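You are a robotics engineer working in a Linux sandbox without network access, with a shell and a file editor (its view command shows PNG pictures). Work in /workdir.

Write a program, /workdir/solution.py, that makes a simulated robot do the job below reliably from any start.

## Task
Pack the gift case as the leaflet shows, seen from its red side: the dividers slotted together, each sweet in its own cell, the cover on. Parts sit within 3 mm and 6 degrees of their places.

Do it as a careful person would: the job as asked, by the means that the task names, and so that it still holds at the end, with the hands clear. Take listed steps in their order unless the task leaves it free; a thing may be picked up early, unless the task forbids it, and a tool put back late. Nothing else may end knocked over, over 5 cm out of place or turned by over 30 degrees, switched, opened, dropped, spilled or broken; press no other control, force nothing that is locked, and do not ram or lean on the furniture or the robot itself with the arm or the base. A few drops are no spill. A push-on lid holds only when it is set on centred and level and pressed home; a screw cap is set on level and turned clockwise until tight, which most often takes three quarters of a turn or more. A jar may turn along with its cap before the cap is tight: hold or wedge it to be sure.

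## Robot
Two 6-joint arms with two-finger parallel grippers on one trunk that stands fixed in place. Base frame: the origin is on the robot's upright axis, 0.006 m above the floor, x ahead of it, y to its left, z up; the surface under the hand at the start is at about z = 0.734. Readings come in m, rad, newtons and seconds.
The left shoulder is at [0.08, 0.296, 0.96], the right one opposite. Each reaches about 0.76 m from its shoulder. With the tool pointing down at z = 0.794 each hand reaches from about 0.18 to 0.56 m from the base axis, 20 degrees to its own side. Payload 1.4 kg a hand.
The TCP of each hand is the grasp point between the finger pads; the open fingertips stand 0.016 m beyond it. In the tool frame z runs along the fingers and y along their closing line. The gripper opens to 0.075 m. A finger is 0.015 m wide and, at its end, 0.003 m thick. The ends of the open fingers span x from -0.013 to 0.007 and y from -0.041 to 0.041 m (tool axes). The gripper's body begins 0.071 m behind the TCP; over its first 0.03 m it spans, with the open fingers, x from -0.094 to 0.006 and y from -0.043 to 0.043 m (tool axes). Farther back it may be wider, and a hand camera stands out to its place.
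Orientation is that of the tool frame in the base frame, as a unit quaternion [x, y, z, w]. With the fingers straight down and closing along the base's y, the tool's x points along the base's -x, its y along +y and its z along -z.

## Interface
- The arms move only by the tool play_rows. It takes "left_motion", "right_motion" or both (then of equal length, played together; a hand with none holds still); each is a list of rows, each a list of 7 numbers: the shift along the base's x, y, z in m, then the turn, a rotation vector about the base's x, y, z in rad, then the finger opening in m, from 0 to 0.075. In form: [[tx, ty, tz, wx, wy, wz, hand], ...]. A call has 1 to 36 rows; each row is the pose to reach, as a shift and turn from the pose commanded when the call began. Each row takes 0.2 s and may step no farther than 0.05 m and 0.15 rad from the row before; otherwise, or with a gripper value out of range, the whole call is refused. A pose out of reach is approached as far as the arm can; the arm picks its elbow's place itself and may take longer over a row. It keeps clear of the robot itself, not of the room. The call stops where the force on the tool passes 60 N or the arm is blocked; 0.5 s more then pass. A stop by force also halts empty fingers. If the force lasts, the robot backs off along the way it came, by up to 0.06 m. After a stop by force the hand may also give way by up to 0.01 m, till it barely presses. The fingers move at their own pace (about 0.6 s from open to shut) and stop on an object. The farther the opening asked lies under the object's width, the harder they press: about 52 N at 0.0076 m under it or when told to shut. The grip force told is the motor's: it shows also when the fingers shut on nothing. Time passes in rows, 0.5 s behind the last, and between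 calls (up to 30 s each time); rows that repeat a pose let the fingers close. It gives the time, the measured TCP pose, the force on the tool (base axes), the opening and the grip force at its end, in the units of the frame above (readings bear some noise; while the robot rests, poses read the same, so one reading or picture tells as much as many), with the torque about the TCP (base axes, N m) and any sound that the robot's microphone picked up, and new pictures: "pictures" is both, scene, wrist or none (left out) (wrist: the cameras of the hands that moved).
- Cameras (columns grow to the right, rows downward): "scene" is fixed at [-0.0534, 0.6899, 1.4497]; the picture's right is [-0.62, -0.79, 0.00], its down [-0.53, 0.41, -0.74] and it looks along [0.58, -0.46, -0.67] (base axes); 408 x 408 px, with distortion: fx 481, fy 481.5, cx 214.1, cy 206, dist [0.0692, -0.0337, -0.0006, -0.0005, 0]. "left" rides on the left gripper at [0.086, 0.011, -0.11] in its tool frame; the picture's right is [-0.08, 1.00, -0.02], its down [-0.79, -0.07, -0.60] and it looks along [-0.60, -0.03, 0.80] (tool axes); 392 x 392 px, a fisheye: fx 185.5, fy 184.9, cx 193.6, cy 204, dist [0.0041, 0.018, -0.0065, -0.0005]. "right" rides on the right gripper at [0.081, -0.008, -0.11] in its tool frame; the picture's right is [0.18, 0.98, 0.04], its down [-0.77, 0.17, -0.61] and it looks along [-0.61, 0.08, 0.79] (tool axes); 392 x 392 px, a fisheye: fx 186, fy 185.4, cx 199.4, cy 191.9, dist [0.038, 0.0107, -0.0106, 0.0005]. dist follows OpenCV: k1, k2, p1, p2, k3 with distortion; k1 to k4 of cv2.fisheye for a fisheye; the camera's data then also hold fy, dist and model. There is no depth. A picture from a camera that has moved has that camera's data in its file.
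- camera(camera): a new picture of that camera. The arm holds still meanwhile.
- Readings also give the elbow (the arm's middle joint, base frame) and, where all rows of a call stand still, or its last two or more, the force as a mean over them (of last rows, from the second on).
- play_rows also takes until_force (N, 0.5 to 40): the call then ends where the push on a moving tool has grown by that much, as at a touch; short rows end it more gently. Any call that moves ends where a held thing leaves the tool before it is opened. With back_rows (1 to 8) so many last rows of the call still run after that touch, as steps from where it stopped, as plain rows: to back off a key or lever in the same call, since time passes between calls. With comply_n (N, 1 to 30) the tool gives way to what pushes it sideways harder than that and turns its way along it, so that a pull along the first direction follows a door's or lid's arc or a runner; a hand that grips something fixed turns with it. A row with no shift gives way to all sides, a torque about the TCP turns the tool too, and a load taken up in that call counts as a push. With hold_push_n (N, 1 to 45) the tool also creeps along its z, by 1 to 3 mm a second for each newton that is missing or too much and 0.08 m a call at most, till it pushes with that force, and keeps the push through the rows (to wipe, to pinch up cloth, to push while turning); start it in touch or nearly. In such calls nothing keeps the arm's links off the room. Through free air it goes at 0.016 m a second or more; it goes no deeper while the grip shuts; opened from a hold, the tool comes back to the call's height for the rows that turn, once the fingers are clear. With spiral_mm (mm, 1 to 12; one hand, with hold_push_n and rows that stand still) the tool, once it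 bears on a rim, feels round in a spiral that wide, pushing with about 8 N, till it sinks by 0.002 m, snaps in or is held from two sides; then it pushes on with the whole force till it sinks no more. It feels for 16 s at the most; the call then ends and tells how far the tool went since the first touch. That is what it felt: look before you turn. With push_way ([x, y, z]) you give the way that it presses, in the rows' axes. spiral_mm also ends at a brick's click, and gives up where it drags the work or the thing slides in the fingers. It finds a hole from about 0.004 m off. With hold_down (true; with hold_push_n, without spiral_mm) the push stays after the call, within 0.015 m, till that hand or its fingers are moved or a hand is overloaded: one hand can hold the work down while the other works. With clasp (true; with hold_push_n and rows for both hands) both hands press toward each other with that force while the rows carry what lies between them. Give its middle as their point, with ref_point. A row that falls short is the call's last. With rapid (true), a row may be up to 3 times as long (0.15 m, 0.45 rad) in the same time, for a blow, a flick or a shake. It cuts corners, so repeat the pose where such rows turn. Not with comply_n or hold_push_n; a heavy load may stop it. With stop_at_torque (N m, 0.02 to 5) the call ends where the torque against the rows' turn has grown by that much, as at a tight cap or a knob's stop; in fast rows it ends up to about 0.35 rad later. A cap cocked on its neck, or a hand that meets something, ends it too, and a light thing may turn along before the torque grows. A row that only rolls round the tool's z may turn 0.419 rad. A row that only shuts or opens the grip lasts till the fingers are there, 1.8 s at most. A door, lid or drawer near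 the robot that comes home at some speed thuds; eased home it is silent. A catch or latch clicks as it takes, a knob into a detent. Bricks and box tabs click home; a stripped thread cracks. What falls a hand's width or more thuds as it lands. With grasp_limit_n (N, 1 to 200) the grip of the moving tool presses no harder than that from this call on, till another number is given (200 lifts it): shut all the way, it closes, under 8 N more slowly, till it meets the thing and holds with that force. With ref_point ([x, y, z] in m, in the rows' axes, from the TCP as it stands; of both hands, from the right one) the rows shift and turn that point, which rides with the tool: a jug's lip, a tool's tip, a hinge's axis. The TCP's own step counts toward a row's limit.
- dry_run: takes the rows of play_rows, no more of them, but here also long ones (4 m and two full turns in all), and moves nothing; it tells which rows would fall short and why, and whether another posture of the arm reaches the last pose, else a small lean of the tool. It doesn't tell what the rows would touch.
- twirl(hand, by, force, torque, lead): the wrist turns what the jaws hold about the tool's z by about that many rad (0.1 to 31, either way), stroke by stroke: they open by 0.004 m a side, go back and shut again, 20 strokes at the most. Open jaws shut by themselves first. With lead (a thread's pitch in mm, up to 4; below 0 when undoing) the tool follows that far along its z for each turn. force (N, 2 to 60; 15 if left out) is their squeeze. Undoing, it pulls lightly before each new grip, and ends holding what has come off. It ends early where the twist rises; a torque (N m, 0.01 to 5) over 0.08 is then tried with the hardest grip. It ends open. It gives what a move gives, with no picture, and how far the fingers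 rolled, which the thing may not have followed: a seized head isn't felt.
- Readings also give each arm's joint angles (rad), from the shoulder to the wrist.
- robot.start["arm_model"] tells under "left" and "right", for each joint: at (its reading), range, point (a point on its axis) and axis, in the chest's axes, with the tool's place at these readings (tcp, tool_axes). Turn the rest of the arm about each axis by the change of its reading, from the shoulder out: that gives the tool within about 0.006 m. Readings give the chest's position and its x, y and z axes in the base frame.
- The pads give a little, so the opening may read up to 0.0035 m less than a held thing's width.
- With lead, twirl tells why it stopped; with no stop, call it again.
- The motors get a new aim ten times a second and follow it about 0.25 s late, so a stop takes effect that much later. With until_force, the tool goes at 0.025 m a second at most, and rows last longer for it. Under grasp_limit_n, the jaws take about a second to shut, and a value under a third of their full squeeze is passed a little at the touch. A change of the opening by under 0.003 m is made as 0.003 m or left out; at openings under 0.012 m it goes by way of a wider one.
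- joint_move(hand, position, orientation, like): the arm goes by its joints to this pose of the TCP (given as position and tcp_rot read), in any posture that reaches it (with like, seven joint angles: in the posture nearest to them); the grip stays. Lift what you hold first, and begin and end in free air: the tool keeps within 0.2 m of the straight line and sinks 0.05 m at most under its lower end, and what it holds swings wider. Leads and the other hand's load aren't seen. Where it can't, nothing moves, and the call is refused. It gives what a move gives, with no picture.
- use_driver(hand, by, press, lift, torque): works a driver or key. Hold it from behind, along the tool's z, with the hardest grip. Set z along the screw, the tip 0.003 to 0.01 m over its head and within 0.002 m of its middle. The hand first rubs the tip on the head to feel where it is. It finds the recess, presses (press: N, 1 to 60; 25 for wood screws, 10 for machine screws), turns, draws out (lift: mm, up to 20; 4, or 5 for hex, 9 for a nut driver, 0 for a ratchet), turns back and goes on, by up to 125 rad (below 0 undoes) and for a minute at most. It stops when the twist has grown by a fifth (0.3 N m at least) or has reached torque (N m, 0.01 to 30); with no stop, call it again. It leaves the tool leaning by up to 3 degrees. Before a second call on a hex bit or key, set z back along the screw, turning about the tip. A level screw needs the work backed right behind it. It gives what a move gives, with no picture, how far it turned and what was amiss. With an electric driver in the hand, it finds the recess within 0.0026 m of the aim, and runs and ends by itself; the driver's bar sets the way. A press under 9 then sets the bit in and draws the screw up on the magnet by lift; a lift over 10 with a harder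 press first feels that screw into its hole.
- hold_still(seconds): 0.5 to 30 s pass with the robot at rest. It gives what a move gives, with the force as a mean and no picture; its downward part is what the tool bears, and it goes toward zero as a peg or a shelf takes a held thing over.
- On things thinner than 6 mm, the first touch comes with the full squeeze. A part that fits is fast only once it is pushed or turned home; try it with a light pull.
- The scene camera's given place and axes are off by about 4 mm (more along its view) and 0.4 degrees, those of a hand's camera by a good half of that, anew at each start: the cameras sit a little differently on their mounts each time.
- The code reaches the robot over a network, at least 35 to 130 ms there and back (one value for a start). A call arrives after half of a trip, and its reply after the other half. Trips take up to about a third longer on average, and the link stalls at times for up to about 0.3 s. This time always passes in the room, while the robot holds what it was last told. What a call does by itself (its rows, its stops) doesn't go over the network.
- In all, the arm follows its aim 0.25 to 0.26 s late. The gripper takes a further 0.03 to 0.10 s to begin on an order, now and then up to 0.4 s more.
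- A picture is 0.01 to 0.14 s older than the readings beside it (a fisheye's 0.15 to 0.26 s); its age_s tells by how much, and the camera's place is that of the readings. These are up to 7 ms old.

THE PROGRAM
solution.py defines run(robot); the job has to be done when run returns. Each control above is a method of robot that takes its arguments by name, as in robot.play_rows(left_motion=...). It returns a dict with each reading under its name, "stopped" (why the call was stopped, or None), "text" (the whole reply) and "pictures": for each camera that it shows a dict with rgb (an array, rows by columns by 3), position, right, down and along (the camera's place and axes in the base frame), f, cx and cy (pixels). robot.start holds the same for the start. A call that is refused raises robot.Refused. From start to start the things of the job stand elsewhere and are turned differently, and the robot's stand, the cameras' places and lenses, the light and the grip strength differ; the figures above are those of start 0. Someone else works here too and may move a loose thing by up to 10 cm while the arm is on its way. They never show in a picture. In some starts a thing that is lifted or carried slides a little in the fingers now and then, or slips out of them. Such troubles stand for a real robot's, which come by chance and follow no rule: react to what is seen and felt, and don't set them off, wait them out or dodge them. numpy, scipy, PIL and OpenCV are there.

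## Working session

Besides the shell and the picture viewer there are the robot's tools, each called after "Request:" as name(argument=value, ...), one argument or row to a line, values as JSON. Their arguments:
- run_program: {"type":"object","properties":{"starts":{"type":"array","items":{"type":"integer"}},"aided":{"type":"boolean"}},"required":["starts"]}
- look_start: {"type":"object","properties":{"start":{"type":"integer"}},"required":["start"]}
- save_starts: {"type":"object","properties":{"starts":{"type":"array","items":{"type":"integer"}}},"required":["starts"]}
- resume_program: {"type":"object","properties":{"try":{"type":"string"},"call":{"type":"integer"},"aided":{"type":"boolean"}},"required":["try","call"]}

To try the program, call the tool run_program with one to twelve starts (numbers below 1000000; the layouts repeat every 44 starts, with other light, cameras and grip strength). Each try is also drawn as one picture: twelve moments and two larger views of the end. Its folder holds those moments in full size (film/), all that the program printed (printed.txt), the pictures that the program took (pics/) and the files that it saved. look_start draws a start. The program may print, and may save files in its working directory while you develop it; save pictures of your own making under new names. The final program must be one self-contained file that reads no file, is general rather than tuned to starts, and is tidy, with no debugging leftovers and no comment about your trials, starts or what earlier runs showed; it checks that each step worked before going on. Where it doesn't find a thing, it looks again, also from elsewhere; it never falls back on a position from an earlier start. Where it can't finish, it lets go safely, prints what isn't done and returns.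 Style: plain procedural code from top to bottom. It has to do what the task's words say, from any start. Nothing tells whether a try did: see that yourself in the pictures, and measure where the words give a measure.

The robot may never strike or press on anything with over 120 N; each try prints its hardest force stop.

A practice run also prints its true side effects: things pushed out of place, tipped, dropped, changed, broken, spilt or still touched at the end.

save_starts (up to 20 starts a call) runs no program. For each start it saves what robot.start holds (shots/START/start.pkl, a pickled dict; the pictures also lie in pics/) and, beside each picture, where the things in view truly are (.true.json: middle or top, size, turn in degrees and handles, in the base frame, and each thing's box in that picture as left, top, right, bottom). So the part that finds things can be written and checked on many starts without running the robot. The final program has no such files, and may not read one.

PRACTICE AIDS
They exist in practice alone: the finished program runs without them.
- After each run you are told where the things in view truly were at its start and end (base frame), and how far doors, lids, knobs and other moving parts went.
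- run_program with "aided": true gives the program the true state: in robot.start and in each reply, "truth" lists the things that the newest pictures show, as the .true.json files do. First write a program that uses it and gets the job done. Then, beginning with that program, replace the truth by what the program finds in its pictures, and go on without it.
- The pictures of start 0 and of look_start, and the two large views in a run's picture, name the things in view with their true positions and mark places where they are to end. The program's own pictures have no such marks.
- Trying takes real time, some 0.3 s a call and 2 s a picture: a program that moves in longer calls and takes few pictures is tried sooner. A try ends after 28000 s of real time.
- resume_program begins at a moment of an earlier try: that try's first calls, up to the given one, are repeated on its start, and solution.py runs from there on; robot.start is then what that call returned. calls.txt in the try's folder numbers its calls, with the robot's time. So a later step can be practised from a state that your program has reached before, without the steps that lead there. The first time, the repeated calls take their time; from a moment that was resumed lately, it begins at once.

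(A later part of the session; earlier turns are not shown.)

Request:
resume_program(
  try="069_start458",
  call=151,
  aided=true,
)

```text
start 458: the program crashed; ended at 403 s after 0 calls; force stops 0; side effects: none; picture: runs/070_start458/film.png
truly, at the start (base frame, m): green divider middle [0.43, -0.235, 0.745], turned -114.0 degrees; gold divider middle [0.481, -0.258, 0.745], turned -114.0 degrees; green divider middle [0.456, -0.246, 0.745], turned -114.0 degrees; gold divider middle [0.507, -0.269, 0.745], turned -114.0 degrees; beehive sweet middle [0.616, 0.28, 0.749], turned 79.0 degrees; punch cake middle [0.599, 0.144, 0.747], turned 120.0 degrees; jam biscuit middle [0.62, 0.234, 0.745], turned 127.0 degrees; rum ball middle [0.503, 0.319, 0.748], turned 11.0 degrees; marzipan dome middle [0.552, 0.187, 0.748], turned 53.0 degrees; punch cake middle [0.508, 0.228, 0.747], turned 63.0 degrees; jam biscuit middle [0.483, 0.155, 0.745], turned -121.0 degrees; rum ball middle [0.553, 0.291, 0.748], turned -125.0 degrees; beehive sweet middle [0.549, 0.246, 0.749], turned 157.0 degrees; clear cover middle [0.695, -0.411, 0.752], turned 76.0 degrees; divider rack middle [0.468, -0.252, 0.736], turned -114.0 degrees
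truly, at the end (base frame, m): green divider middle [0.618, -0.023, 0.751], turned 85.0 degrees; gold divider middle [0.481, -0.258, 0.745], turned -114.0 degrees; green divider middle [0.455, -0.246, 0.745], turned -114.0 degrees; gold divider middle [0.507, -0.269, 0.745], turned -114.0 degrees; beehive sweet middle [0.616, 0.28, 0.749], turned 79.0 degrees; punch cake middle [0.599, 0.144, 0.747], turned 120.0 degrees; jam biscuit middle [0.62, 0.234, 0.745], turned 127.0 degrees; rum ball middle [0.503, 0.319, 0.748], turned 11.0 degrees; marzipan dome middle [0.552, 0.187, 0.748], turned 53.0 degrees; punch cake middle [0.508, 0.228, 0.747], turned 63.0 degrees; jam biscuit middle [0.483, 0.155, 0.745], turned -121.0 degrees; rum ball middle [0.553, 0.291, 0.748], turned -125.0 degrees; beehive sweet middle [0.549, 0.246, 0.749], turned 157.0 degrees; clear cover middle [0.695, -0.411, 0.752], turned 76.0 degrees; gift case middle [0.599, -0.021, 0.743], turned -95.0 degrees; divider rack middle [0.468, -0.252, 0.736], turned -114.0 degrees
Traceback (most recent call last):
  File "solution.py", line 2038, in run
    try: _run(Spy(robot))
         ~~~~^^^^^^^^^^^^
  File "solution.py", line 1988, in run
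    job = begin(robot); survey(job)
  File "solution.py", line 534, in begin
    "mount": inverse(tool) @ camera_pose(start["pictures"][hand])}
                                         ~~~~~~~~~~~~~~~~~^^^^^^
KeyError: 'left'
```

```bash
cd /workdir && ls && cat build.sh && cat x5.py && cat x.py && wc -l src/*
```

```text
__pycache__
bak
base0.py
brief.sh
build.sh
cache
cal.pkl
crop.py
dbg.py
dev.py
dev_solution.py
e.py
e1.py
ed.py
ends.py
final.py
judge.py
kin.py
last5.py
lib.py
mont.py
names.py
old_30_edges.py
pic.py
pics
plot.py
r059.txt
r065.txt
r066.txt
r068.txt
res.py
runs
seg.sh
shots
show.py
solution.py
src
start0
t1.py
t10.py
t11.py
t12.py
t13.py
t14.py
t15.py
t16.py
t17.py
t18.py
t19.py
t2.py
t20.py
t21.py
t22.py
t23.py
t24.py
t25.py
t26.py
t27.py
t28.py
t29.py
t3.py
t30.py
t31.py
t32.py
t33.py
t34.py
t35.py
t36.py
t37.py
t38.py
t39.py
t4.py
t40.py
t41.py
t42.py
t43.py
t44.py
t45.py
t46.py
t47.py
t48.py
t49.py
t5.py
t50.py
t51.py
t52.py
t53.py
t54.py
t55.py
t56.py
t57.py
t58.py
t59.py
t6.py
t60.py
t61.py
t62.py
t63.py
t64.py
t65.py
t66.py
t67.py
t68.py
t69.py
t7.py
t70.py
t71.py
t72.py
t73.py
t8.py
t9.py
tries.py
truth.py
v
vis0.py
x.py
x1.py
x2.py
x3.py
x4.py
x5.py
xbase.py
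#!/bin/bash
# build.sh dev [extra files] | final
cd /workdir
if [ "$1" = final ]; then cat src/[0-9]*.py | grep -v '^ *DEBUG(' | sed 's/, "edges": edges, "near": near\[0\]//' > solution.py; else shift; cat src/[0-9]*.py "$@" dbg.py > solution.py; fi
python3 -m py_compile solution.py && wc -l solution.py
def run(robot):
    job = begin(robot); survey(job)
    try:
        DEBUG(job, "STEP", "green")
        resumed = robot.start["clock"] > 5
        if not resumed: pack_divider(job, 0)
        ok = not resumed; bad = 0
        for k in range(3 if resumed else 16):
            material, seat = DIVIDER_SEATS[0]; job["packed"].discard(0)
            cost, hand, hold, ((side, lean), (ss, sl)) = plan_divider(job, on(job, "case", seat), on(job, "case", seat))
            make_way(job, hand)
            held = take_divider(job, hand, "case", seat @ spin("z", side), lean, hold, not ok or k % 5 == 4)
            if held is None: print("not taken", k); break
            insert_divider(job, hand, material, held, seat @ spin("z", ss), sl)
            ok = straighten(job, hand, 1); bad = 0 if ok else bad + 1
            if bad > 2: print("not straight", k); break
            if ok and resumed: break
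    except Trouble as t: print(t)
    for hand in HANDS: set_down(job, hand); park(job, hand)
def TRUE(n,k=0): return DSTATE['truth'][n][k]
def INCASE(t):
    c=TRUE('gift case'); W=shift(*c['centre'][:2],c['foot_top_z'][0])@spin('z',(c['yaw']+90)*DEG); return carry(inverse(W),t['centre'])/(c['size'][0]/184)
def REL(names):
    if 'gift case' not in DSTATE['truth']: return []
    return [(t['name'][:5],(INCASE(t).round(1) if names==[''] else INCASE(t).round().astype(int)).tolist(),t['tilt']) for n in DSTATE['truth'] for t in DSTATE['truth'][n] if any(x in n for x in names) and abs(INCASE(t)).max()<100]
def NEAR(p):
    if 'gift case' not in DSTATE['truth']: return ''
    t=min([t for n in DSTATE['truth'] for t in DSTATE['truth'][n] if n[:3] in ('bee','pun','jam','rum','mar')],key=lambda t:np.linalg.norm(t['centre']-p)); return (t['name'][:5],INCASE(t).round(1).tolist(),t['tilt'])
     7 src/00_head.py
   173 src/10_geometry.py
   143 src/20_models.py
   183 src/30_edges.py
   144 src/40_estimate.py
   223 src/50_motion.py
   130 src/60_search.py
   167 src/65_survey.py
   334 src/70_dividers.py
   252 src/80_sweets.py
   194 src/85_cover.py
    27 src/90_run.py
  1977 total
```

```bash
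cd /workdir && diff -r bak/src_068 src
```

```text
diff -r bak/src_068/70_dividers.py src/70_dividers.py
59c59,70
< def take_divider(job, hand, thing, source, lean, hold):
---
> def press_down(job, hand):
>     """Pushes a wedged divider to the floor and comes back up open, so that the next grip takes it at a known height."""
>     grasp = tool_pose(job, hand)
>     if seize(job, hand, 200, 1 * MM, 4.5 * MM):
>         glide(job, hand, [shift(z=-0.013) @ grasp], 0.002)
>         slacken(job, hand)
>     job[hand]["holding"] = False
>     grip(job, hand, 0.016)
>     steer(job, hand, grasp, (1.5 * MM, 1 * MM, 0.8 * DEG))
> 
> 
> def take_divider(job, hand, thing, source, lean, hold, wedged):
61c72
<     opening = 0.013 if holds_sweets(job) else 0.02
---
>     opening = 0.04 if wedged else 0.013 if holds_sweets(job) else 0.02
63a75,78
>     if wedged:
>         DEBUG(job, "press", REL(["green"]))
>         press_down(job, hand)
>         DEBUG(job, "pressed", REL(["green"]))
296c311,312
<         thing, source = "case", inspect_divider(job, hand, material, seat, 0.17 + 0.02 * (attempt % 3)) if taken else None
---
>         thing, wedged = "case", material == GREEN and not straight
>         source = seat if wedged else inspect_divider(job, hand, material, seat, 0.17 + 0.02 * (attempt % 3)) if taken else None
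304c320
<         elif is_home(job, seat, source) and (straight or material == GOLD):
---
>         elif is_home(job, seat, source) and not wedged:
311c327
<         held = take_divider(job, hand, thing, source @ spin("z", side), lean, hold) if cost < 1000 else None
---
>         held = take_divider(job, hand, thing, source @ spin("z", side), lean, hold, wedged) if cost < 1000 else None
```

```bash
cd /workdir && cat src/70_dividers.py
```

```text
# ---------------------------------------------------------------- dividers

def plan_divider(job, source, seat, end=0):
    """The way to carry a divider with the least lean: its cost, the hand, the grip, and the side and lean at both places.

    The grip is near the given end (1 or -1), or near either: the middle folds, and can catch on a finger.
    """
    pitch, offset, side, lean = np.meshgrid(np.arange(-20, 36, 5) * DEG, np.array([-54, 54]) * mm(job),
                                            [0, np.pi], np.arange(-24, 25) * DEG, indexing="ij")
    hold = shift(offset, 0, DIVIDER_HEIGHT * mm(job) - 9 * MM) @ pointing(0, pitch) @ shift(z=-FINGERTIP)
    plans = []
    for hand in HANDS:
        costs = []
        for place, weight in ((source, 1.5), (seat, 1.0)):
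            tools = place @ spin("z", side) @ spin("x", lean) @ hold
            room = np.min([joints_at(job, hand, shift(z=z) @ tools)[1] for z in (-0.005, 0.04)], 0)
            cost = weight * np.abs(lean) / DEG + 150 * np.maximum(0.02 - room, 0) + 1000 * (room < 0.005)
            cost += 5 * np.linalg.norm(tools[..., :3, 3] - job[hand]["links"]["root"], axis=-1) * (place is seat)
            cost += 1000 * (offset * np.cos(side) * end < 0)
            costs.append(cost.reshape(*cost.shape[:2], -1))
        total = costs[0].min(2) + costs[1].min(2) + np.abs(pitch[..., 0, 0] - 5 * DEG) / (20 * DEG)
        best = np.unravel_index(total.argmin(), total.shape)
        ways = [(side[best].flat[cost[best].argmin()], lean[best].flat[cost[best].argmin()]) for cost in costs]
        plans.append((total[best], hand, hold[best][0, 0], ways))
    DEBUG(job, "plan", *(lambda p: (p[1], p[0], SIX(p[2]), np.degrees(p[3]).ravel()))(min(plans, key=lambda plan: plan[0])))
    return min(plans, key=lambda plan: plan[0])


def divider_leeway(along, across, up, roll, tilt, yaw):
    return np.diag(1 / np.r_[np.array([along, across, up]) * MM, np.array([roll, tilt, yaw]) * DEG] ** 2)


def in_jaws(held):
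    """The nearest pose of a divider that lies flat between the fingers."""
    across = np.array([0, np.sign(held[1, 1]), 0])
    along = unit(held[:3, 0] * [1, 0, 1])
    return pose(np.c_[along, across, np.cross(along, across)], held[:3, 3] * [1, 0, 1])


def holds_sweets(job):
    return any(in_case(job, sweet["point"]) for sweet in job["sweets"])


def reach_for(job, hand, thing, source, lean, hold, opening):
    """Brings the open fingers down round the divider that stands at source in the rack or case, if that is still there."""
    def grasp(height):
        return shift(z=height) @ on(job, thing, source) @ spin("x", lean) @ hold

    scene = rack_model(job) if thing == "rack" else case_model(job)
    travel(job, hand, grasp(0.06), opening=opening)
    for height, step in ((0.02, 0.012), (0, 0.005)):
        if not locate(job, look(job, hand), thing, scene):
            return False
        glide(job, hand, [grasp(height)], step)
    steer(job, hand, grasp(0), (1.5 * MM, 1 * MM, 0.8 * DEG))
    return True


def press_down(job, hand):
    """Pushes a wedged divider to the floor and comes back up open, so that the next grip takes it at a known height."""
    grasp = tool_pose(job, hand)
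    if seize(job, hand, 200, 1 * MM, 4.5 * MM):
        glide(job, hand, [shift(z=-0.013) @ grasp], 0.002)
        slacken(job, hand)
    job[hand]["holding"] = False
    grip(job, hand, 0.016)
    steer(job, hand, grasp, (1.5 * MM, 1 * MM, 0.8 * DEG))


def take_divider(job, hand, thing, source, lean, hold, wedged):
    """Grips the divider that stands at source in the rack or case and lifts it; gives its pose in tool axes, or None."""
    opening = 0.04 if wedged else 0.013 if holds_sweets(job) else 0.02
    if not reach_for(job, hand, thing, source, lean, hold, opening):
        return None
    if wedged:
        DEBUG(job, "press", REL(["green"]))
        press_down(job, hand)
        DEBUG(job, "pressed", REL(["green"]))
    if not seize(job, hand, 200, 1 * MM, 4.5 * MM):
        slacken(job, hand)
        let_go(job, hand, opening)
        return None
    locate(job, look(job, hand), thing, rack_model(job) if thing == "rack" else case_model(job))
    held = in_jaws(inverse(tool_pose(job, hand)) @ on(job, thing, source))
    for height, step in ((0.012, 0.002), (0.06, 0.012)):
        glide(job, hand, [shift(z=height) @ on(job, thing, source) @ spin("x", lean) @ hold], step)
    return held


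def watch_divider(job, hand, material, model, held):
    """Looks at the divider in the hand and at the case under it; gives its pose in tool axes, or None if it is gone."""
    if not job[hand]["holding"]:
        return None
    view = look(job, hand)
    fit = fit_held(job, view, model, in_jaws(held), divider_leeway(2, 0.4, 0.6, 0.4, 0.4, 0.4))
    held = fit["pose"] if fit["share"] > 0.3 else held
    job[hand]["load"] = [carry(held, corners * mm(job)) for corners, _ in divider_solids(material)]
    locate(job, past_load(job, view), "case", case_model(job))
    return held


def fitting(job, hand, material, held, seat, lean):
    """What the steps of an insertion have in common. Its x axis points to the end of the divider that goes in first."""
    pivot = shift(z=DIVIDER_HEIGHT / 2 * mm(job) * (material == GOLD))
    fits = [{"hand": hand, "half": DIVIDER_LENGTH[material] / 2 * mm(job), "lean": pivot @ spin("x", way * lean) @ inverse(pivot),
             "seat": on(job, "case", seat) @ spin("z", angle), "held": held @ spin("z", angle), "trim": 0.0, "play": 1.8}
            for way, angle in ((1, 0), (-1, np.pi))]
    rooms = [joints_at(job, hand, tool_for(fit, np.array([0, 0, 0, 15, 27]) * MM))[1] for fit in fits]
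    gripped_behind = [inverse(fit["held"])[0, 3] < 0 for fit in fits]
    return fits[np.argmax(np.minimum(rooms, 0.008) + 0.001 * np.array(gripped_behind))]


def tool_for(fit, offsets):
    """The tool pose for five offsets of a divider from its seat: along it, sideways at both ends, upward at both ends."""
    along, y1, y2, z1, z2 = np.moveaxis(offsets, -1, 0)
    tilts = spin("z", (y1 - y2) / 2 / fit["half"]) @ spin("y", (z2 - z1) / 2 / fit["half"]) @ fit["lean"]
    return fit["seat"] @ shift(along, (y1 + y2) / 2, (z1 + z2) / 2) @ tilts @ inverse(fit["held"])


def offsets_of(job, fit, joints=None):
    T = inverse(fit["seat"]) @ tool_pose(job, fit["hand"], joints) @ fit["held"]
    ends = T[..., :3, 3:] + T[..., :3, :1] * [fit["half"], -fit["half"]]
    return np.concatenate([T[..., :1, 3], ends[..., 1, :], ends[..., 2, :]], -1)


def work_in(job, fit, offsets, forces=(0, 0, 0, 0, 0), sway=(0, 0, 0, 0, 0)):
    """Aims at five offsets (mm), adds forces (N) along them and sways to and fro (mm); gives the offsets reached.

    Where friction leaves the part out of line, a sideways force is built up until it is in line again.
    """
    hand = fit["hand"]
    slopes = (offsets_of(job, fit, job[hand]["joints"] + 1e-5 * np.eye(6)) - offsets_of(job, fit)) / 1e-5
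    swing = np.outer(np.interp(np.arange(25 if np.any(sway) else 1), [0, 6, 18, 24], [0, 1, -1, 0]), sway)
    for run_up in (7, 3, 3, 3, 3, 3):
        pushes = forces + swing / 3 + fit["trim"] * np.array([0, 1, 1, 0, 0])
        path = joints_at(job, hand, tool_for(fit, (offsets + swing) * MM))[0] + pushes @ slopes.T / JOINT_STIFFNESS
        play(job, hand, np.r_[np.linspace(aimed_joints(job, hand), path[0], run_up)[1:-1], path])
        now, swing = offsets_of(job, fit) / MM, swing[:1]
        DEBUG(job, "now" if abs(now[1:3].mean()) < 1.8 else "  off", np.array(offsets), np.array(sway), fit["trim"], now)
        if abs(now[1:3].mean()) < fit["play"]:
            break
        fit["trim"] = np.clip(fit["trim"] - 0.06 * now[1:3].mean(), -2.5, 2.5)
    return now


def enter_grooves(job, fit, deeper=0):
    """Slides the leading end along the wall into its groove, then the other end over the rim into its own."""
    rim = (CASE_TOP - CASE_FLOOR) * mm(job) / MM
    low = rim - np.clip(0.7 / (abs(fit["lean"][2, 1]) + 0.01), 3, 9) - deeper
    work_in(job, fit, [-5, 0, 0, rim + 3, rim + 15])
    steer(job, fit["hand"], tool_for(fit, np.array([-5, 0, 0, low, rim + 6]) * MM), (1.5 * MM, 1 * MM, 0.6 * DEG), 4)
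    DEBUG(job, "now", offsets_of(job, fit) / MM)
    for wide in (1.8, 2.4, 3):
        along, _, _, height, _ = work_in(job, fit, [0, 0, 0, low, rim + 5], [1.4, 0, 0, 0, 0], [0, wide, wide / 3, 0, 0])
        rode_over = along > (4 if height > rim - 2 else 7.5)
        if rode_over:
            return deeper < 5 and enter_grooves(job, fit, deeper + 2.5)
        if work_in(job, fit, [0.5, 0, 0, low, rim - 3], [0.8, 0, 0, 0, -1], [0, 0, wide, 0, 0])[3:].max() < rim - 2.5:
            return True
    return False


def enter_notches(job, fit):
    """Slides the tilted divider lengthwise until it straddles the two below it, then sideways into their notches.

    It stops as soon as it sinks, and pushes less toward the middle of the case, where those two would bow.
    """
    top, outward = DIVIDER_HEIGHT * mm(job) / MM, -np.sign((inverse(fit["seat"]) @ thing_pose(job, "case"))[1, 3])
    work_in(job, fit, [-3, 0, 0, top + 4, top + 14])
    steer(job, fit["hand"], tool_for(fit, np.array([-3, 0, 0, top - 3, top + 7]) * MM), (1.5 * MM, 1.5 * MM, 0.6 * DEG), 3)
    DEBUG(job, "now", offsets_of(job, fit) / MM)
    for push in (1, 1.6, 2.2, 2.8):
        if work_in(job, fit, [0, 0, 0, top - 8, top], [push, 0, 0, -1.2, -0.6])[3:].mean() < top - 4.5:
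            break
    else:
        return False
    fit.update(trim=0.0, play=np.inf)
    for aside in outward * np.array([0, 1.5, -1, 3, -2, 4.5, -3]):
        now = work_in(job, fit, [0, aside, aside, top / 2 - 5, top / 2 - 1], [0.8, aside / 3, aside / 3, -1, -1])
        if now[3:].mean() < top / 2 - 4.5:
            return True
    return False


def push_home(job, fit):
    """Pushes a divider down as far as its lean allows, and tells whether it then stands in line with its seat."""
    goal = max((CASE_TOP - CASE_FLOOR) * mm(job) / MM - 1 / (abs(fit["lean"][2, 1]) + 0.01), 0)
    now = offsets_of(job, fit) / MM
    for wide in (0, 0, 1, 1, 2, 3):
        level = max(now[3:].mean() - 7, goal)
        now = work_in(job, fit, [0, 0, 0, level, level], [0, 0, 0, -1, -1], [wide / 2, wide, wide, 0, 0])
        if now[3:].max() < goal + 2 and abs(now[1:3]).max() < 3.5:
            return True
    return False


def out_of_line(job, view, seat, along):
    """How far (mm) the nearer green divider stands beside a seat, so far along it; 0 if none shows there."""
    offsets = np.arange(-42, 42.1, 0.5)
    slab = box(along + np.array([-3, 0, 3]), (-1.5, 0, 1.5), np.linspace(0, DIVIDER_HEIGHT, 8))
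    points = carry(on(job, "case", seat), (slab + offsets[:, None, None] * [0, 1, 0]) * mm(job))
    green = likeness(sample(view["looks"], pixels(job, view, points)), "green").mean(1)
    green *= abs(offsets - offsets[np.argmax(green - abs(offsets) / 120)]) < 8
    return np.average(offsets, weights=np.maximum(green - 0.85 * green.max(), 0)) if green.max() > 0.4 else 0


def tuck_end(job, seat, end, aside):
    """Closes the fingers loosely round an end of a bowed divider and sways it along the wall, till it springs into its groove."""
    cost, hand, hold, (_, (side, lean)) = plan_divider(job, on(job, "case", seat), on(job, "case", seat), end)
    make_way(job, hand)
    if cost < 1000 and reach_for(job, hand, "case", seat @ shift(y=np.clip(aside, -20, 20)) @ spin("z", side), lean, hold, 0.045):
        grip(job, hand, (4.5 + 10 * abs(lean)) * MM, 8, grasp_limit_n=200)
        fit = fitting(job, hand, GREEN, inverse(hold), seat @ spin("z", side), lean)
        work_in(job, fit, [0, 0, 0, 0, 0])
        work_in(job, dict(fit, play=np.inf), [0, 0, 0, 0, 0], sway=[0, 2.3, 2.3, 0, 0])
        let_go(job, hand, 0.02)


def straighten(job, hand, count):
    """Sees to it that so many green dividers stand straight, with both ends in their grooves, and tells whether they do."""
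    tucked = []
    for distance in (0.19, 0.17, 0.21, 0.18, 0.2):
        middle = thing_pose(job, "case")[:3, 3]
        view = look_at(job, best_eye(job, hand, middle), middle, distance)
        locate(job, view, "case", case_model(job))
        off = np.abs([[out_of_line(job, view, seat, along) for along in (0, 75, -75)] for _, seat in DIVIDER_SEATS[:count]])
        DEBUG(job, "ends", off.ravel(), REL(["green"]))
        if off.max() < 2.7 or len(tucked) == 4:
            return off.max() < 2.7
        worst = off.max(1).argmax()
        tucked.append(min((worst, 1), (worst, -1), key=lambda end: (tucked.count(end), -off[end])))
        seat, end = DIVIDER_SEATS[worst][1], tucked[-1][1]
        tuck_end(job, seat, end, out_of_line(job, view, seat, 54 * end))


def divider_in(job, view, slot):
    """The material of the divider in a slot of the rack, or None: its top shows, or it hides the slot's dark line."""
    def looks(y, z, x=range(-75, 76, 5)):
        points = carry(place, box(x, y, [z]) * mm(job))
        return np.median(sample(view["looks"], pixels(job, view, points)).reshape(len(x), len(y), 3), 0)

    place = on(job, "rack", slot_pose(slot))
    red, blue, bright = (looks(range(-3, 4), DIVIDER_HEIGHT) - looks([0], RACK_SEAT, (-96, -93, 93, 96))).T
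    slanting = abs(unit(carry(inverse(place), eye_pose(job, view)[:3, 3])[1:])[0]) > 0.45
    hidden = slanting and looks((-5, 5), RACK_SEAT)[:, 2].min() - looks((-1, 0, 1), RACK_SEAT)[:, 2].min() < 0.35
    return GREEN if red.min() < -0.33 else GOLD if hidden or np.minimum(-blue, bright - blue).max() > 0.15 else None


def spot_rack(job, hand, swing):
    """Finds the rack afresh and reads which divider stands in each slot. Tells whether it was about where it should be."""
    expected, slots = thing_pose(job, "rack")[:3, 3], range(len(RACK_SLOTS))
    view = look_at(job, hand, expected, 0.22, swing, 24)
    job["racked"] = dict.fromkeys(slots, OTHER)
    if not find(job, [view], "rack", rack_model(job), centre=expected, reach=0.13):
        find(job, look_round(job), "rack", rack_model(job))
        return False
    job["racked"] = {slot: divider_in(job, view, slot) for slot in slots if divider_in(job, view, slot)}
    DEBUG(job, "slots", job["racked"])
    return np.linalg.norm(thing_pose(job, "rack")[:3, 3] - expected) < 0.04


def inspect_divider(job, hand, material, seat, distance):
    """Looks along a seat, then across it; gives the pose in the case (mm) of the divider at or near it, or None."""
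    round_it = [(corners, OTHER if own == OTHER else ANYTHING) for corners, own in placed(case_and_contents(job), inverse(seat))]
    model = make_model(divider_solids(material) + round_it, 2, ANYTHING)
    way = carry(inverse(on(job, "case", seat)), job[hand]["links"]["root"])
    standing, stiffness = seat, divider_leeway(1, 4, 6, 4, 3, 2)
    for angle, slant in ((0, 20), (np.pi / 2, 44)):
        swing = np.clip(wrap(angle - np.arctan2(way[1], way[0]), np.pi), -1, 1)
        view = look_at(job, hand, on(job, "case", seat)[:3, 3], distance, swing, slant)
        locate(job, view, "case", case_model(job))
        fit = fit_held(job, view, model, inverse(tool_pose(job, hand)) @ on(job, "case", standing), stiffness)
        standing, stiffness = within(job, "case", tool_pose(job, hand) @ fit["pose"]), stiffness + fit["information"] / 8
        DEBUG(job, "inspect", fit["share"], to_six(inverse(seat) @ standing) * [1, 1, 1, 57, 57, 57], REL(["divider"]))
    return standing if fit["share"] > 0.45 else None


def is_home(job, seat, standing):
    """Whether a divider is down in its seat. Between sweets it shows less clearly."""
    ends = box((-80, 80), [0], [DIVIDER_HEIGHT / 2])
    return abs(carry(inverse(seat) @ standing, ends) - ends).max() < (8 if holds_sweets(job) else 3)


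def insert_divider(job, hand, material, held, seat, lean):
    """Carries a divider to the case and works it in. One that had to be held leaning drops home when it is let go."""
    model = make_model(divider_solids(material), 2, ANYTHING)
    travel(job, hand, on(job, "case", seat) @ shift(z=0.06) @ spin("x", lean) @ inverse(held))
    for _ in range(7):
        glide(job, hand, [on(job, "case", seat) @ shift(z=0.036) @ spin("x", lean) @ inverse(held)], 0.003)
        held = watch_divider(job, hand, material, model, held)
        if held is None:
            break
        DEBUG(job, "try")
        fit = fitting(job, hand, material, held, seat, lean)
        entered = enter_grooves(job, fit) if material == GREEN else enter_notches(job, fit)
        DEBUG(job, "result", entered, REL(["divider"]))
        if entered and push_home(job, fit):
            break
    slacken(job, hand)
    let_go(job, hand, 0.013)


def pack_divider(job, number):
    """Slots a divider in. Once it has left the rack, it is looked for in the case first, and set right if need be."""
    material, seat = DIVIDER_SEATS[number]
    taken, straight = number in job["packed"], True
    job["packed"].discard(number)
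    needed = sum(DIVIDER_SEATS[k][0] == material for k in range(len(DIVIDER_SEATS)) if k not in job["packed"])
    hand = plan_divider(job, on(job, "rack", slot_pose(1)), on(job, "case", seat))[1]
    for attempt in range(8):
        thing, wedged = "case", material == GREEN and not straight
        source = seat if wedged else inspect_divider(job, hand, material, seat, 0.17 + 0.02 * (attempt % 3)) if taken else None
        if source is None:
            spotted = spot_rack(job, hand, (0, 0.6, -0.6)[attempt % 3])
            slots = [slot for slot in job["racked"] if spotted and job["racked"][slot] == material]
            if len(slots) < (needed if taken else 1):
                continue
            job["visited"].append(min(slots, key=job["visited"].count))
            thing, source = "rack", slot_pose(job["visited"][-1])
        elif is_home(job, seat, source) and not wedged:
            if not straight:
                print("An end of a green divider stays beside its groove.")
            job["packed"].add(number)
            return
        cost, hand, hold, ((side, lean), (seat_side, seat_lean)) = plan_divider(job, on(job, thing, source), on(job, "case", seat))
        make_way(job, hand)
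        held = take_divider(job, hand, thing, source @ spin("z", side), lean, hold, wedged) if cost < 1000 else None
        if held is not None:
            taken = True
            insert_divider(job, hand, material, held, seat @ spin("z", seat_side), seat_lean)
            straight = holds_sweets(job) or straighten(job, hand, min(number + 1, 2))
    raise Trouble("a divider could not be found, reached or slotted in")
```

```bash
cd /workdir && cat src/50_motion.py src/65_survey.py src/90_run.py
```

```text
# ---------------------------------------------------------------- moving and looking

# How far a joint's aim may lead it without moving it (rad), and the torque that it gives for more lead (N m / rad).
FRICTION = np.array([0.003, 0.008, 0.008, 0.008, 0.004, 0.004])
JOINT_STIFFNESS = np.array([80, 80, 80, 10, 10, 10])
FINGER_STEP = 3 * MM


class Trouble(Exception):
    """A step could not be done."""


def rows_of(arm, poses):
    aim = arm["aim"]
    turns = turn_vector(poses[:, :3, :3] @ aim[:3, :3].T)
    return np.c_[poses[:, :3, 3] - aim[:3, 3], turns, np.full(len(poses), arm["opening"])].tolist()


def in_steps(links, path):
    """The tool poses after the first of these joint readings, with more put in where a step is too long for one row."""
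    poses = tool_at(links, path)
    counts = np.linalg.norm(to_six(inverse(poses[:-1]) @ poses[1:]) / np.repeat([0.046, 0.14], 3), axis=1).astype(int) + 2
    return tool_at(links, np.concatenate([np.linspace(a, b, count)[1:] for a, b, count in zip(path, path[1:], counts)]))


def mean_squeeze(job, hand):
    """The grip's force, as a mean of readings."""
    readings = []
    for _ in range(5):
        note_readings(job, job["robot"].hold_still(seconds=0.5))
        readings.append(job[hand]["squeeze"])
    DEBUG(job, "squeeze", job[hand]["width"] / mm(job), readings)
    return np.mean(readings)


def play(job, hand, path, opening=None, **options):
    """Moves a hand through these joint readings, one row each. Tells whether it got to the end."""
    arm, links = job[hand], job[hand]["links"]
    run_up = np.linspace(aimed_joints(job, hand), path[0], int(abs(path[0] - aimed_joints(job, hand)).max() / 0.02) + 2)[:-1]
    poses = in_steps(links, np.clip(np.r_[run_up, path, path[-1:]], links["low"] + 0.003, links["high"] - 0.003))
    arm["opening"] = arm["opening"] if opening is None else min(opening, 0.075)
    for part in np.array_split(poses, (len(poses) + 35) // 36):
        reply = job["robot"].play_rows(**{hand + "_motion": rows_of(arm, part)}, **options)
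        note_readings(job, reply)
        DEBUG(job, hand, reply, part[-1])
        arm["aim"] = part[-1]
        arm["holding"] = arm["holding"] and (arm["squeeze"] > 0.35 or mean_squeeze(job, hand) > 0.17) and arm["width"] > 1 * MM
        if reply["stopped"] or "out of reach" in reply["text"]:
            for halted in HANDS if reply["stopped"] else [hand]:
                job[halted].update(aim=read_pose(reply, halted), synced=False)
            rest = path[abs(path - arm["joints"]).max(1).argmin() + 1:]
            false_alarm = arm["holding"] and "left the tool" in reply["text"]
            return false_alarm and (len(rest) == 0 or play(job, hand, rest, **options))
    return True


def aimed_joints(job, hand):
    return joints_for(job[hand]["links"], job[hand]["aim"])[0]


def aimed_pose(job, hand):
    return tool_pose(job, hand, aimed_joints(job, hand))


def between(A, B, step):
    """Poses along the straight way from A to B, at most a step apart."""
    way, spun = B[:3, 3] - A[:3, 3], turn_vector(B[:3, :3] @ A[:3, :3].T)
    count = int(max(np.linalg.norm(way), 0.3 * np.linalg.norm(spun)) / step) + 1
    share = np.arange(1, count + 1)[:, None] / count
    return pose(turn(share * spun) @ A[:3, :3], A[:3, 3] + share * way)


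def glide(job, hand, targets, step=0.012, **options):
    """Moves the tool along straight lines through the target poses."""
    corners = [aimed_pose(job, hand), *targets]
    poses = np.concatenate([between(A, B, step) for A, B in zip(corners, corners[1:])])
    return play(job, hand, joints_at(job, hand, poses)[0], **options)


def ease(job, hand, target):
    """Goes on slowly to a pose, leading the joints by as much as they trail now."""
    lead = aimed_joints(job, hand) - job[hand]["joints"]
    return play(job, hand, joints_at(job, hand, between(tool_pose(job, hand), target, 0.004))[0] + lead)


def rise(job, hand, height, step=0.006):
    return glide(job, hand, [shift(z=height) @ tool_pose(job, hand)], step)


def grip(job, hand, opening, rows=4, **options):
    """Opens or shuts the fingers with the arm at rest."""
    play(job, hand, np.tile(aimed_joints(job, hand), (rows, 1)), opening, **options)


def seize(job, hand, force, thinnest, thickest):
    """Shuts the fingers, and tells whether they came to rest on something of the expected thickness."""
    grip(job, hand, 0, 8, grasp_limit_n=force)
    job[hand]["holding"] = thinnest < job[hand]["width"] < thickest
    return job[hand]["holding"]


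def pinch(job, hand, width, wide):
    """Grips a frail thing with the last of the fingers' smallest step, where they are slowest, and tighter if need be.

    Only part of that step is asked for: it is made in full, and the motor doesn't press on to get there.
    """
    for opening in width - np.arange(7) * 0.4 * MM:
        grip(job, hand, opening + FINGER_STEP, 1)
        grip(job, hand, job[hand]["width"] - 0.7 * FINGER_STEP, 1)
        if mean_squeeze(job, hand) > 0.42:
            job[hand]["holding"] = True
            return True
        grip(job, hand, wide, 1)
    return False


def slacken(job, hand):
    """Takes the strain out of the joints."""
    joints = job[hand]["joints"]
    play(job, hand, np.tile(np.clip(aimed_joints(job, hand), joints - FRICTION, joints + FRICTION), (2, 1)))


def let_go(job, hand, opening):
    """Opens the fingers and draws them up. The case may have been nudged within its play."""
    job[hand].update(holding=False, load=[])
    k = SLOT["case"] + np.arange(4)
    job["doubt"][k, k] += np.square([0.5 * MM, 0.5 * MM, 0, 0.2 * DEG])
    grip(job, hand, opening)
    rise(job, hand, 0.05)


def travel(job, hand, target, **options):
    """Swings the arm by its joints, through free air, without sinking on the way."""
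    arm = job[hand]
    if not arm["synced"]:
        here = tool_at(arm["links"], arm["joints"])
        try:
            note_readings(job, job["robot"].joint_move(
                hand=hand, position=here[:3, 3].tolist(), orientation=Rotation.from_matrix(here[:3, :3]).as_quat().tolist(),
                like=np.insert(arm["joints"], 2, 0).tolist()))
            arm["aim"], arm["synced"] = here, True
        except job["robot"].Refused:
            pass
    first, last = aimed_joints(job, hand), joints_at(job, hand, target)[0]
    sketch = tool_at(arm["links"], np.linspace(first, last, 11))
    count = int(15 * np.linalg.norm(to_six(inverse(sketch[:-1]) @ sketch[1:]) / np.repeat([0.042, 0.13], 3), axis=1).max()) + 2
    share = np.arange(1, count + 1) / count
    share = share ** 2 * (3 - 2 * share)
    path = first + share[:, None] * (last - first)
    poses = tool_at(arm["links"], path)
    poses[:, 2, 3] = np.maximum(poses[:, 2, 3], np.interp(share, [0, 1], sketch[[0, -1], 2, 3]))
    raised, room = joints_for(arm["links"], poses)
    return play(job, hand, np.where(room[:, None] > 0, raised, path), **options)


def steer(job, hand, target, limits, tries=5):
    """Works the soft joints toward a pose until the tool is within so much of it, sideways, upward and in its turn."""
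    for attempt in range(tries + 1):
        tool = tool_pose(job, hand)
        off = target[:3, 3] - tool[:3, 3]
        errors = np.hypot(*off[:2]), abs(off[2]), np.linalg.norm(to_six(inverse(tool) @ target)[3:])
        if np.all(np.less(errors, limits)):
            return True
        wanted = joints_at(job, hand, target)[0]
        lead = np.clip(aimed_joints(job, hand) - wanted + 0.8 * (wanted - job[hand]["joints"]), -0.035, 0.035)
        if attempt == tries or not play(job, hand, (wanted + lead)[None]):
            return False


def look(job, hand):
    """A new picture from a hand's camera."""
    arm = job[hand]
    view = prepare(job["robot"].camera(camera=hand)["pictures"][hand], arm["mount"], arm["width"])
    view.update(hand=hand, joints=arm["joints"])
    DEBUG(job, view)
    return view


def park(job, hand):
    side = 1 if hand == "left" else -1
    spot = shift(0.25, 0.45 * side, 1.0) @ pointing(0.5 * side)
    if np.linalg.norm((tool_pose(job, hand) - spot)[:3, 3]) > 0.03:
        travel(job, hand, spot)


def make_way(job, hand):
    job["working"] = hand
    park(job, "left" if hand == "right" else "right")


def viewpoint(job, hand, point, distance, swing, least_slant):
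    """The tool pose within reach from which the camera looks most steeply at a point, clear of the fingers."""
    way = point - job[hand]["links"]["root"]
    slant, turned = (a.ravel() for a in np.meshgrid(np.arange(least_slant, 57, 4) * DEG, swing * np.array([1, 0.5, 0])))
    yaw = np.arctan2(way[1], way[0]) + turned
    eye = point + distance * np.c_[-np.sin(slant) * np.cos(yaw), -np.sin(slant) * np.sin(yaw), np.cos(slant)]
    tools = shift(*eye.T) @ pointing(yaw, slant - 12 * DEG) @ shift(*-job[hand]["mount"][:3, 3])
    room = joints_at(job, hand, tools)[1]
    if room.max() < 0.004 and distance < 0.5:
        return viewpoint(job, hand, point, distance + 0.04, swing, least_slant)
    return tools[np.argmin(slant - np.abs(turned) - 1000 * np.minimum(room, 0.004))]


def past_load(job, view):
    """The view without the pixels that the thing in the hand takes up."""
    arm, hidden = job[view["hand"]], np.zeros(view["free"].shape, np.uint8)
    for corners in arm["load"]:
        paint(hidden, view, carry(inverse(arm["mount"]), corners))
    return dict(view, free=view["free"] * (1 - cv2.dilate(hidden, np.ones((5, 5), np.uint8))))


def fit_held(job, view, model, held, stiffness):
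    """Fits a thing that is in or near the fingers; its poses are in tool axes."""
    mount, size = job[view["hand"]]["mount"], mm(job) / MM
    expected = inverse(mount) @ held
    expected[:3, 3] /= size
    loose = np.linalg.inv(np.linalg.inv(stiffness) + depth_doubt(model, expected))
    fit = fit_pose(view, model, expected, loose)
    DEBUG(job, view, fit, expected, "held")
    seen = expected @ from_six(np.linalg.solve(stiffness, loose @ to_six(inverse(expected) @ fit["pose"])))
    return dict(fit, pose=mount @ pose(seen[:3, :3], seen[:3, 3] * size))


# ---------------------------------------------------------------- getting to know the scene

# Poses high over the table, from which the cameras take in all that the arms can reach: hand, x, y, yaw and pitch.
LOOKOUTS = [("left", 0.42, 0.3, 0, 0), ("left", 0.45, 0.33, 0, 28), ("right", 0.44, -0.03, 10, 18),
            ("right", 0.42, -0.3, 0, 0), ("right", 0.45, -0.33, 0, 28), ("left", 0.44, 0.05, -10, 18)]


def look_round(job, turned=0.0):
    views = []
    for hand in HANDS:
        park(job, hand)
    for hand, x, y, yaw, pitch in LOOKOUTS:
        travel(job, hand, shift(x, y, 1.0) @ pointing(yaw * DEG + turned, pitch * DEG), opening=0.075)
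        views.append(look(job, hand))
    return views


def look_at(job, hand, point, distance, swing=0.0, slant=16):
    make_way(job, hand)
    travel(job, hand, viewpoint(job, hand, point, distance, swing, slant))
    return look(job, hand)


def best_eye(job, hand, point):
    """This hand, unless it is too far away to look down on a point and the other one is clearly nearer."""
    away = {one: np.linalg.norm((point - job[one]["links"]["root"])[:2]) for one in HANDS}
    return min(HANDS, key=lambda one: max(away[one], 0.5) + 0.04 * (one != hand))


def calibrate_mount(job, hand, views):
    """Finds where the camera truly sits from the fingertips, which alone stay sharp in the mean of its pictures."""
    own, mount = [view for view in views if view["hand"] == hand], job[hand]["mount"]
    mean = prepare(dict(own[0], rgb=np.mean([view["rgb"] for view in own], 0)))
    fingers = make_model(fingertip_solids(job[hand]["width"] / MM), 1.5, ANYTHING)
    fit = fit_pose(mean, fingers, inverse(mount), leeway(2.5 * MM, 0.15 * DEG, mount[:3, 3]))
    DEBUG(job, "mount", fit["share"], SIX(fit["pose"] @ mount))
    if fit["share"] > 0.4:
        job[hand]["mount"] = inverse(fit["pose"])


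def rack_model(job):
    standing = [placed(divider_solids(material), slot_pose(slot)) for slot, material in job["racked"].items()]
    return make_model(sum(standing, rack_solids()))


def case_and_dividers(job):
    seated = [DIVIDER_SEATS[number] for number in job["packed"]]
    return sum((placed(divider_solids(material), seat) for material, seat in seated), case_solids())


def case_and_contents(job):
    feet = [within(job, "case", shift(*sweet["point"]))[:3, 3] for sweet in job["sweets"] if in_case(job, sweet["point"])]
    return case_and_dividers(job) + [(lathe([(19, 0), (19, 26)], 8) + foot, OTHER) for foot in feet]


def case_model(job):
    return make_model(case_and_contents(job))


def in_case(job, point):
    return abs(within(job, "case", shift(*point))[:2, 3]).max() < CASE_OUTER


def find(job, views, thing, model, **where):
    """Searches the views for the case or the rack, and tells whether its model fits at one of the likeliest places."""
    for score, x, y, yaw in search(job, views, thing, most=2, **where):
        DEBUG(job, "find", thing, score, x, y, yaw)
        if score > 0.45:
            suppose(job, thing, [x, y, 0, yaw], [0.012, 0.012, 0, 4 * DEG])
            if any(locate(job, view, thing, model, 0.45) for view in by_steepness(job, views, thing_pose(job, thing)[:3, 3])[:2]):
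                return True
    return False


def sight_case(job, view):
    """Locates the empty case wherever a search shows it: an arm that has seen little of it may be far off."""
    place = place_of(job, "case")
    _, x, y, yaw = search(job, [view], "case", place, 0.12)[0]
    hint = spin("z", -place[3]) @ shift(x - place[0], y - place[1]) @ spin("z", place[3] + wrap(yaw - place[3], np.pi / 2))
    return locate(job, view, "case", case_model(job), 0.55, [hint])


def find_case(job, view):
    """Searches a view for the case, then checks from near by with both arms, which also shows their errors and its red side."""
    before, views = {key: job[key].copy() for key in ("state", "doubt")}, []
    if find(job, [view], "case", case_model(job)):
        for hand in HANDS:
            for distance, swing in ((0.27, 0), (0.19, 1), (0.19, -1)):
                view = look_at(job, hand, thing_pose(job, "case")[:3, 3], distance, swing)
                views += [view] * sight_case(job, view)
    if len(views) < 5:
        job.update(before)
        return False
    strip = box([1 - CASE_OUTER], range(-55, 56, 5), [CASE_STEP - 1]) * mm(job)
    sides = np.array([carry(on(job, "case", spin("z", k * np.pi / 2)), strip) for k in range(4)])
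    redness = sum(likeness(sample(view["looks"], pixels(job, view, sides)), "red").mean(1) for view in views)
    DEBUG(job, "red", redness)
    job["state"][SLOT["case"] + 3] += redness.argmax() * np.pi / 2
    return True


def steepness(job, view, point):
    """The sine of the angle at which a view looks down on a point, or 0 if the point is hidden there."""
    free = sample(view["free"], pixels(job, view, point + lathe([(0, 20), (12, 20)], 4) * MM))
    return free.min() * unit(eye_pose(job, view)[:3, 3] - point)[2]


def by_steepness(job, views, point):
    return sorted(views, key=lambda view: -steepness(job, view, point))


def read_order(job):
    """Looks out over the table, this way and that, until the packing card can be read."""
    for hand, side in (("right", 1), ("left", -1)):
        make_way(job, hand)
        for y, yaw, pitch in ((-0.03, 5, 58), (-0.15, -10, 55), (0.05, 25, 55), (-0.25, 0, 45), (-0.3, -30, 55)):
            travel(job, hand, shift(0.5, side * y, 1.0) @ pointing(side * yaw * DEG, pitch * DEG))
            order = read_card(look(job, hand))
            if order is not None:
                return order
    raise Trouble("the packing card can't be read")


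def note_sweets(job, views, **where):
    """Finds again the sweets that are lost, and the loose ones that should show; any that is missing stays lost."""
    for sweet in job["sweets"]:
        searched = not where or abs(sweet["point"] - where["centre"])[:2].max() < where["reach"] - 0.01
        if searched and not in_case(job, sweet["point"]):
            sweet["lost"] |= max(steepness(job, view, sweet["point"]) for view in views) > 0.6
    known = [sweet["point"] for sweet in job["sweets"] if not sweet["lost"]]
    for kind in {sweet["kind"] for sweet in job["sweets"] if sweet["lost"]}:
        sweets = [sweet for sweet in job["sweets"] if sweet["lost"] and sweet["kind"] == kind]
        places = search(job, views, kind, most=4, **where)
        merits = np.full((len(sweets), len(places) + len(sweets)), 0.25)
        for merit, sweet in zip(merits, sweets):
            gaps = np.array([np.linalg.norm(places[:, 1:3] - point[:2], axis=1) for point in [sweet["point"], *known, *sweet["not at"]]])
            unlikely = np.interp(gaps[0], [0.012, 0.018, 0.2, 0.3], [0, 0.15, 0.2, 0.45])
            merit[:len(places)] = (places[:, 0] - unlikely) * (gaps[1:] > 0.03).all(0)
        for sweet, k in zip(sweets, linear_sum_assignment(-merits)[1]):
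            if k < len(places):
                DEBUG(job, "sweet", kind, places[k, 0], (places[k, 1:3] - sweet["point"][:2]) / MM)
                sweet["point"][:2], sweet["lost"] = places[k, 1:3], False


def survey(job):
    """Finds all the parts and the packing order."""
    job.update(packed=set(), sweets=[], racked={}, visited=[])
    views = look_round(job)
    for hand in HANDS:
        calibrate_mount(job, hand, views)
    for turned in (0.4, -0.4, None):
        if any(find_case(job, view) for view in views[::-1]):
            break
        if turned is None:
            raise Trouble("the case is not to be found")
        views = look_round(job, turned)
    job["order"] = read_order(job)
    table = job["state"][SLOT["table"]]
    tray = np.median([search(job, views, kind)[0, 1:3] for kind in SYMBOLS], 0)
    job["sweets"] = [{"kind": kind, "point": np.r_[tray, table + TRAY_FLOOR * mm(job)], "lost": True, "not at": [], "cell": None}
                     for kind in job["order"].ravel()]
    note_sweets(job, views)
    _, x, y, yaw = search(job, views, "rack")[0]
    suppose(job, "rack", [x, y, 0, yaw], [0.012, 0.012, 0, 4 * DEG])
    job["cover"] = np.r_[search(job, views, "cover")[0, 1:3], table]


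# ---------------------------------------------------------------- the job

def set_down(job, hand):
    """Lowers whatever a hand still holds until it touches, and lets go."""
    if job[hand]["holding"]:
        drop = tool_pose(job, hand)[2, 3] - job["state"][SLOT["table"]] - 0.025
        glide(job, hand, [shift(z=-drop) @ tool_pose(job, hand)], 0.004, until_force=5)
        let_go(job, hand, job[hand]["width"] + 0.012)


def run(robot):
    job = begin(robot)
    steps = [("finding the parts", survey, ())]
    steps += [(f"{'green' if seat[0] == GREEN else 'gold'} divider", pack_divider, (number,)) for number, seat in enumerate(DIVIDER_SEATS)]
    steps += [(f"{name} row of sweets", pack_row, (row,)) for row, name in ((2, "back"), (1, "middle"), (0, "front"))]
    steps += [("last check of the packing", check_packing, ()), ("cover", put_cover, ())]
    for done, (_, step, arguments) in enumerate(steps):
        DEBUG(job, "STEP", _)
        try:
            step(job, *arguments)
        except (Trouble, robot.Refused) as trouble:
            print(f"Stopped: {trouble}. Not done: {', '.join(name for name, _, _ in steps[done:])}.")
            break
    for hand in HANDS:
        set_down(job, hand)
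        park(job, hand)
    DEBUG(job, "END", REL([""]))
```

```bash
cd /workdir && cat dbg.py; cat src/00_head.py; ls runs | tail -5
```

```text
import pickle, copy, sys, time
np.set_printoptions(precision=2, suppress=True, linewidth=220)
DLOG = []; DMOV = []; DTXT = []; DSTATE = {"call": 0, "truth": {}, "t0": time.process_time()}
def SIX(T): return (to_six(T) * [1000, 1000, 1000, 57.3, 57.3, 57.3]).round(2)
def SAY(*a): DTXT.append(f'[{DSTATE["call"]}] ' + " ".join(f"{x:.4g}" if isinstance(x, float) else str(x) for x in a))
def DEBUG(job, *a):
    who = sys._getframe(1).f_code.co_name
    if who == "play":
        h, r, aim = a; f = sys._getframe(2); names = []
        while f and len(names) < 2: names.append(f.f_code.co_name); f = f.f_back
        DMOV.append((h, job[h]["joints"], joints_for(job[h]["links"], aim)[0], r[h + "_ft_force"], r[h + "_ft_torque"]))
        SAY("  mv", h[0], "<".join(names), (tool_pose(job, h)[:3, 3] * 1000).round(1), "lag", ((read_pose(r, h) - aim)[:3, 3] * 1000).round(1), ((job[h]["joints"] - joints_for(job[h]["links"], aim)[0]) * 1000).round().astype(int), "F", r[h + "_ft_force"], "w", r[h + "_grip_width"], r[h + "_gripper_force"], r["stopped"] or "", *[l for l in r["text"].split("\n") if not l.startswith(("left", "right", "chest", "clock", "truth"))])
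    elif who == "look":
        v = a[0]
        DLOG.append(dict(call=DSTATE["call"], who=sys._getframe(2).f_code.co_name, view={k: x for k, x in v.items() if k not in ("image", "looks", "free", "rgb")}, job=copy.deepcopy({k: x for k, x in job.items() if k not in ("robot", "views")}), truth=DSTATE.get("last"), fits=[]))
    elif len(a) == 4 and isinstance(a[1], dict) and "share" in a[1]:
        v, f, T0, thing = a
        SAY("  fit", thing, round(float(f["share"]), 2), len(f.get("near", [])), SIX(inverse(T0) @ f["pose"]))
        if "edges" in f and DLOG: DLOG[-1]["fits"].append((thing, project(v, carry(f["pose"], f["edges"]["points"])).astype(np.float32), f["near"] > 0.2, f["pose"], T0))
    else: SAY(*a)
class Spy:
    def __init__(s, r): s.r = r; s.start = r.start; s.Refused = r.Refused; s.note(r.start)
    def note(s, r):
        if r.get("truth"):
            DSTATE["last"] = r["truth"]
            for n in {t["name"] for t in r["truth"]}: DSTATE["truth"][n] = [t for t in r["truth"] if t["name"] == n]
    def __getattr__(s, n):
        def f(**k):
            DSTATE["call"] += 1; r = getattr(s.r, n)(**k); s.note(r); return r
        return f
_run = run
def run(robot):
    try: _run(Spy(robot))
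    finally:
        SAY("cpu", time.process_time() - DSTATE["t0"])
        open("dbg.txt", "w").write("\n".join(DTXT) + "\n"); pickle.dump(DLOG, open("log.pkl", "wb")); pickle.dump(DMOV, open("mov.pkl", "wb"))
def COVER(): return [(t['centre'],t['yaw'],t['tilt']) for t in DSTATE['truth'].get('clear cover',[])]
import cv2
import numpy as np
from scipy.linalg import block_diag
from scipy.optimize import linear_sum_assignment
from scipy.spatial import ConvexHull
from scipy.spatial.transform import Rotation

069_start258
069_start262
069_start442
069_start458
070_start458
```

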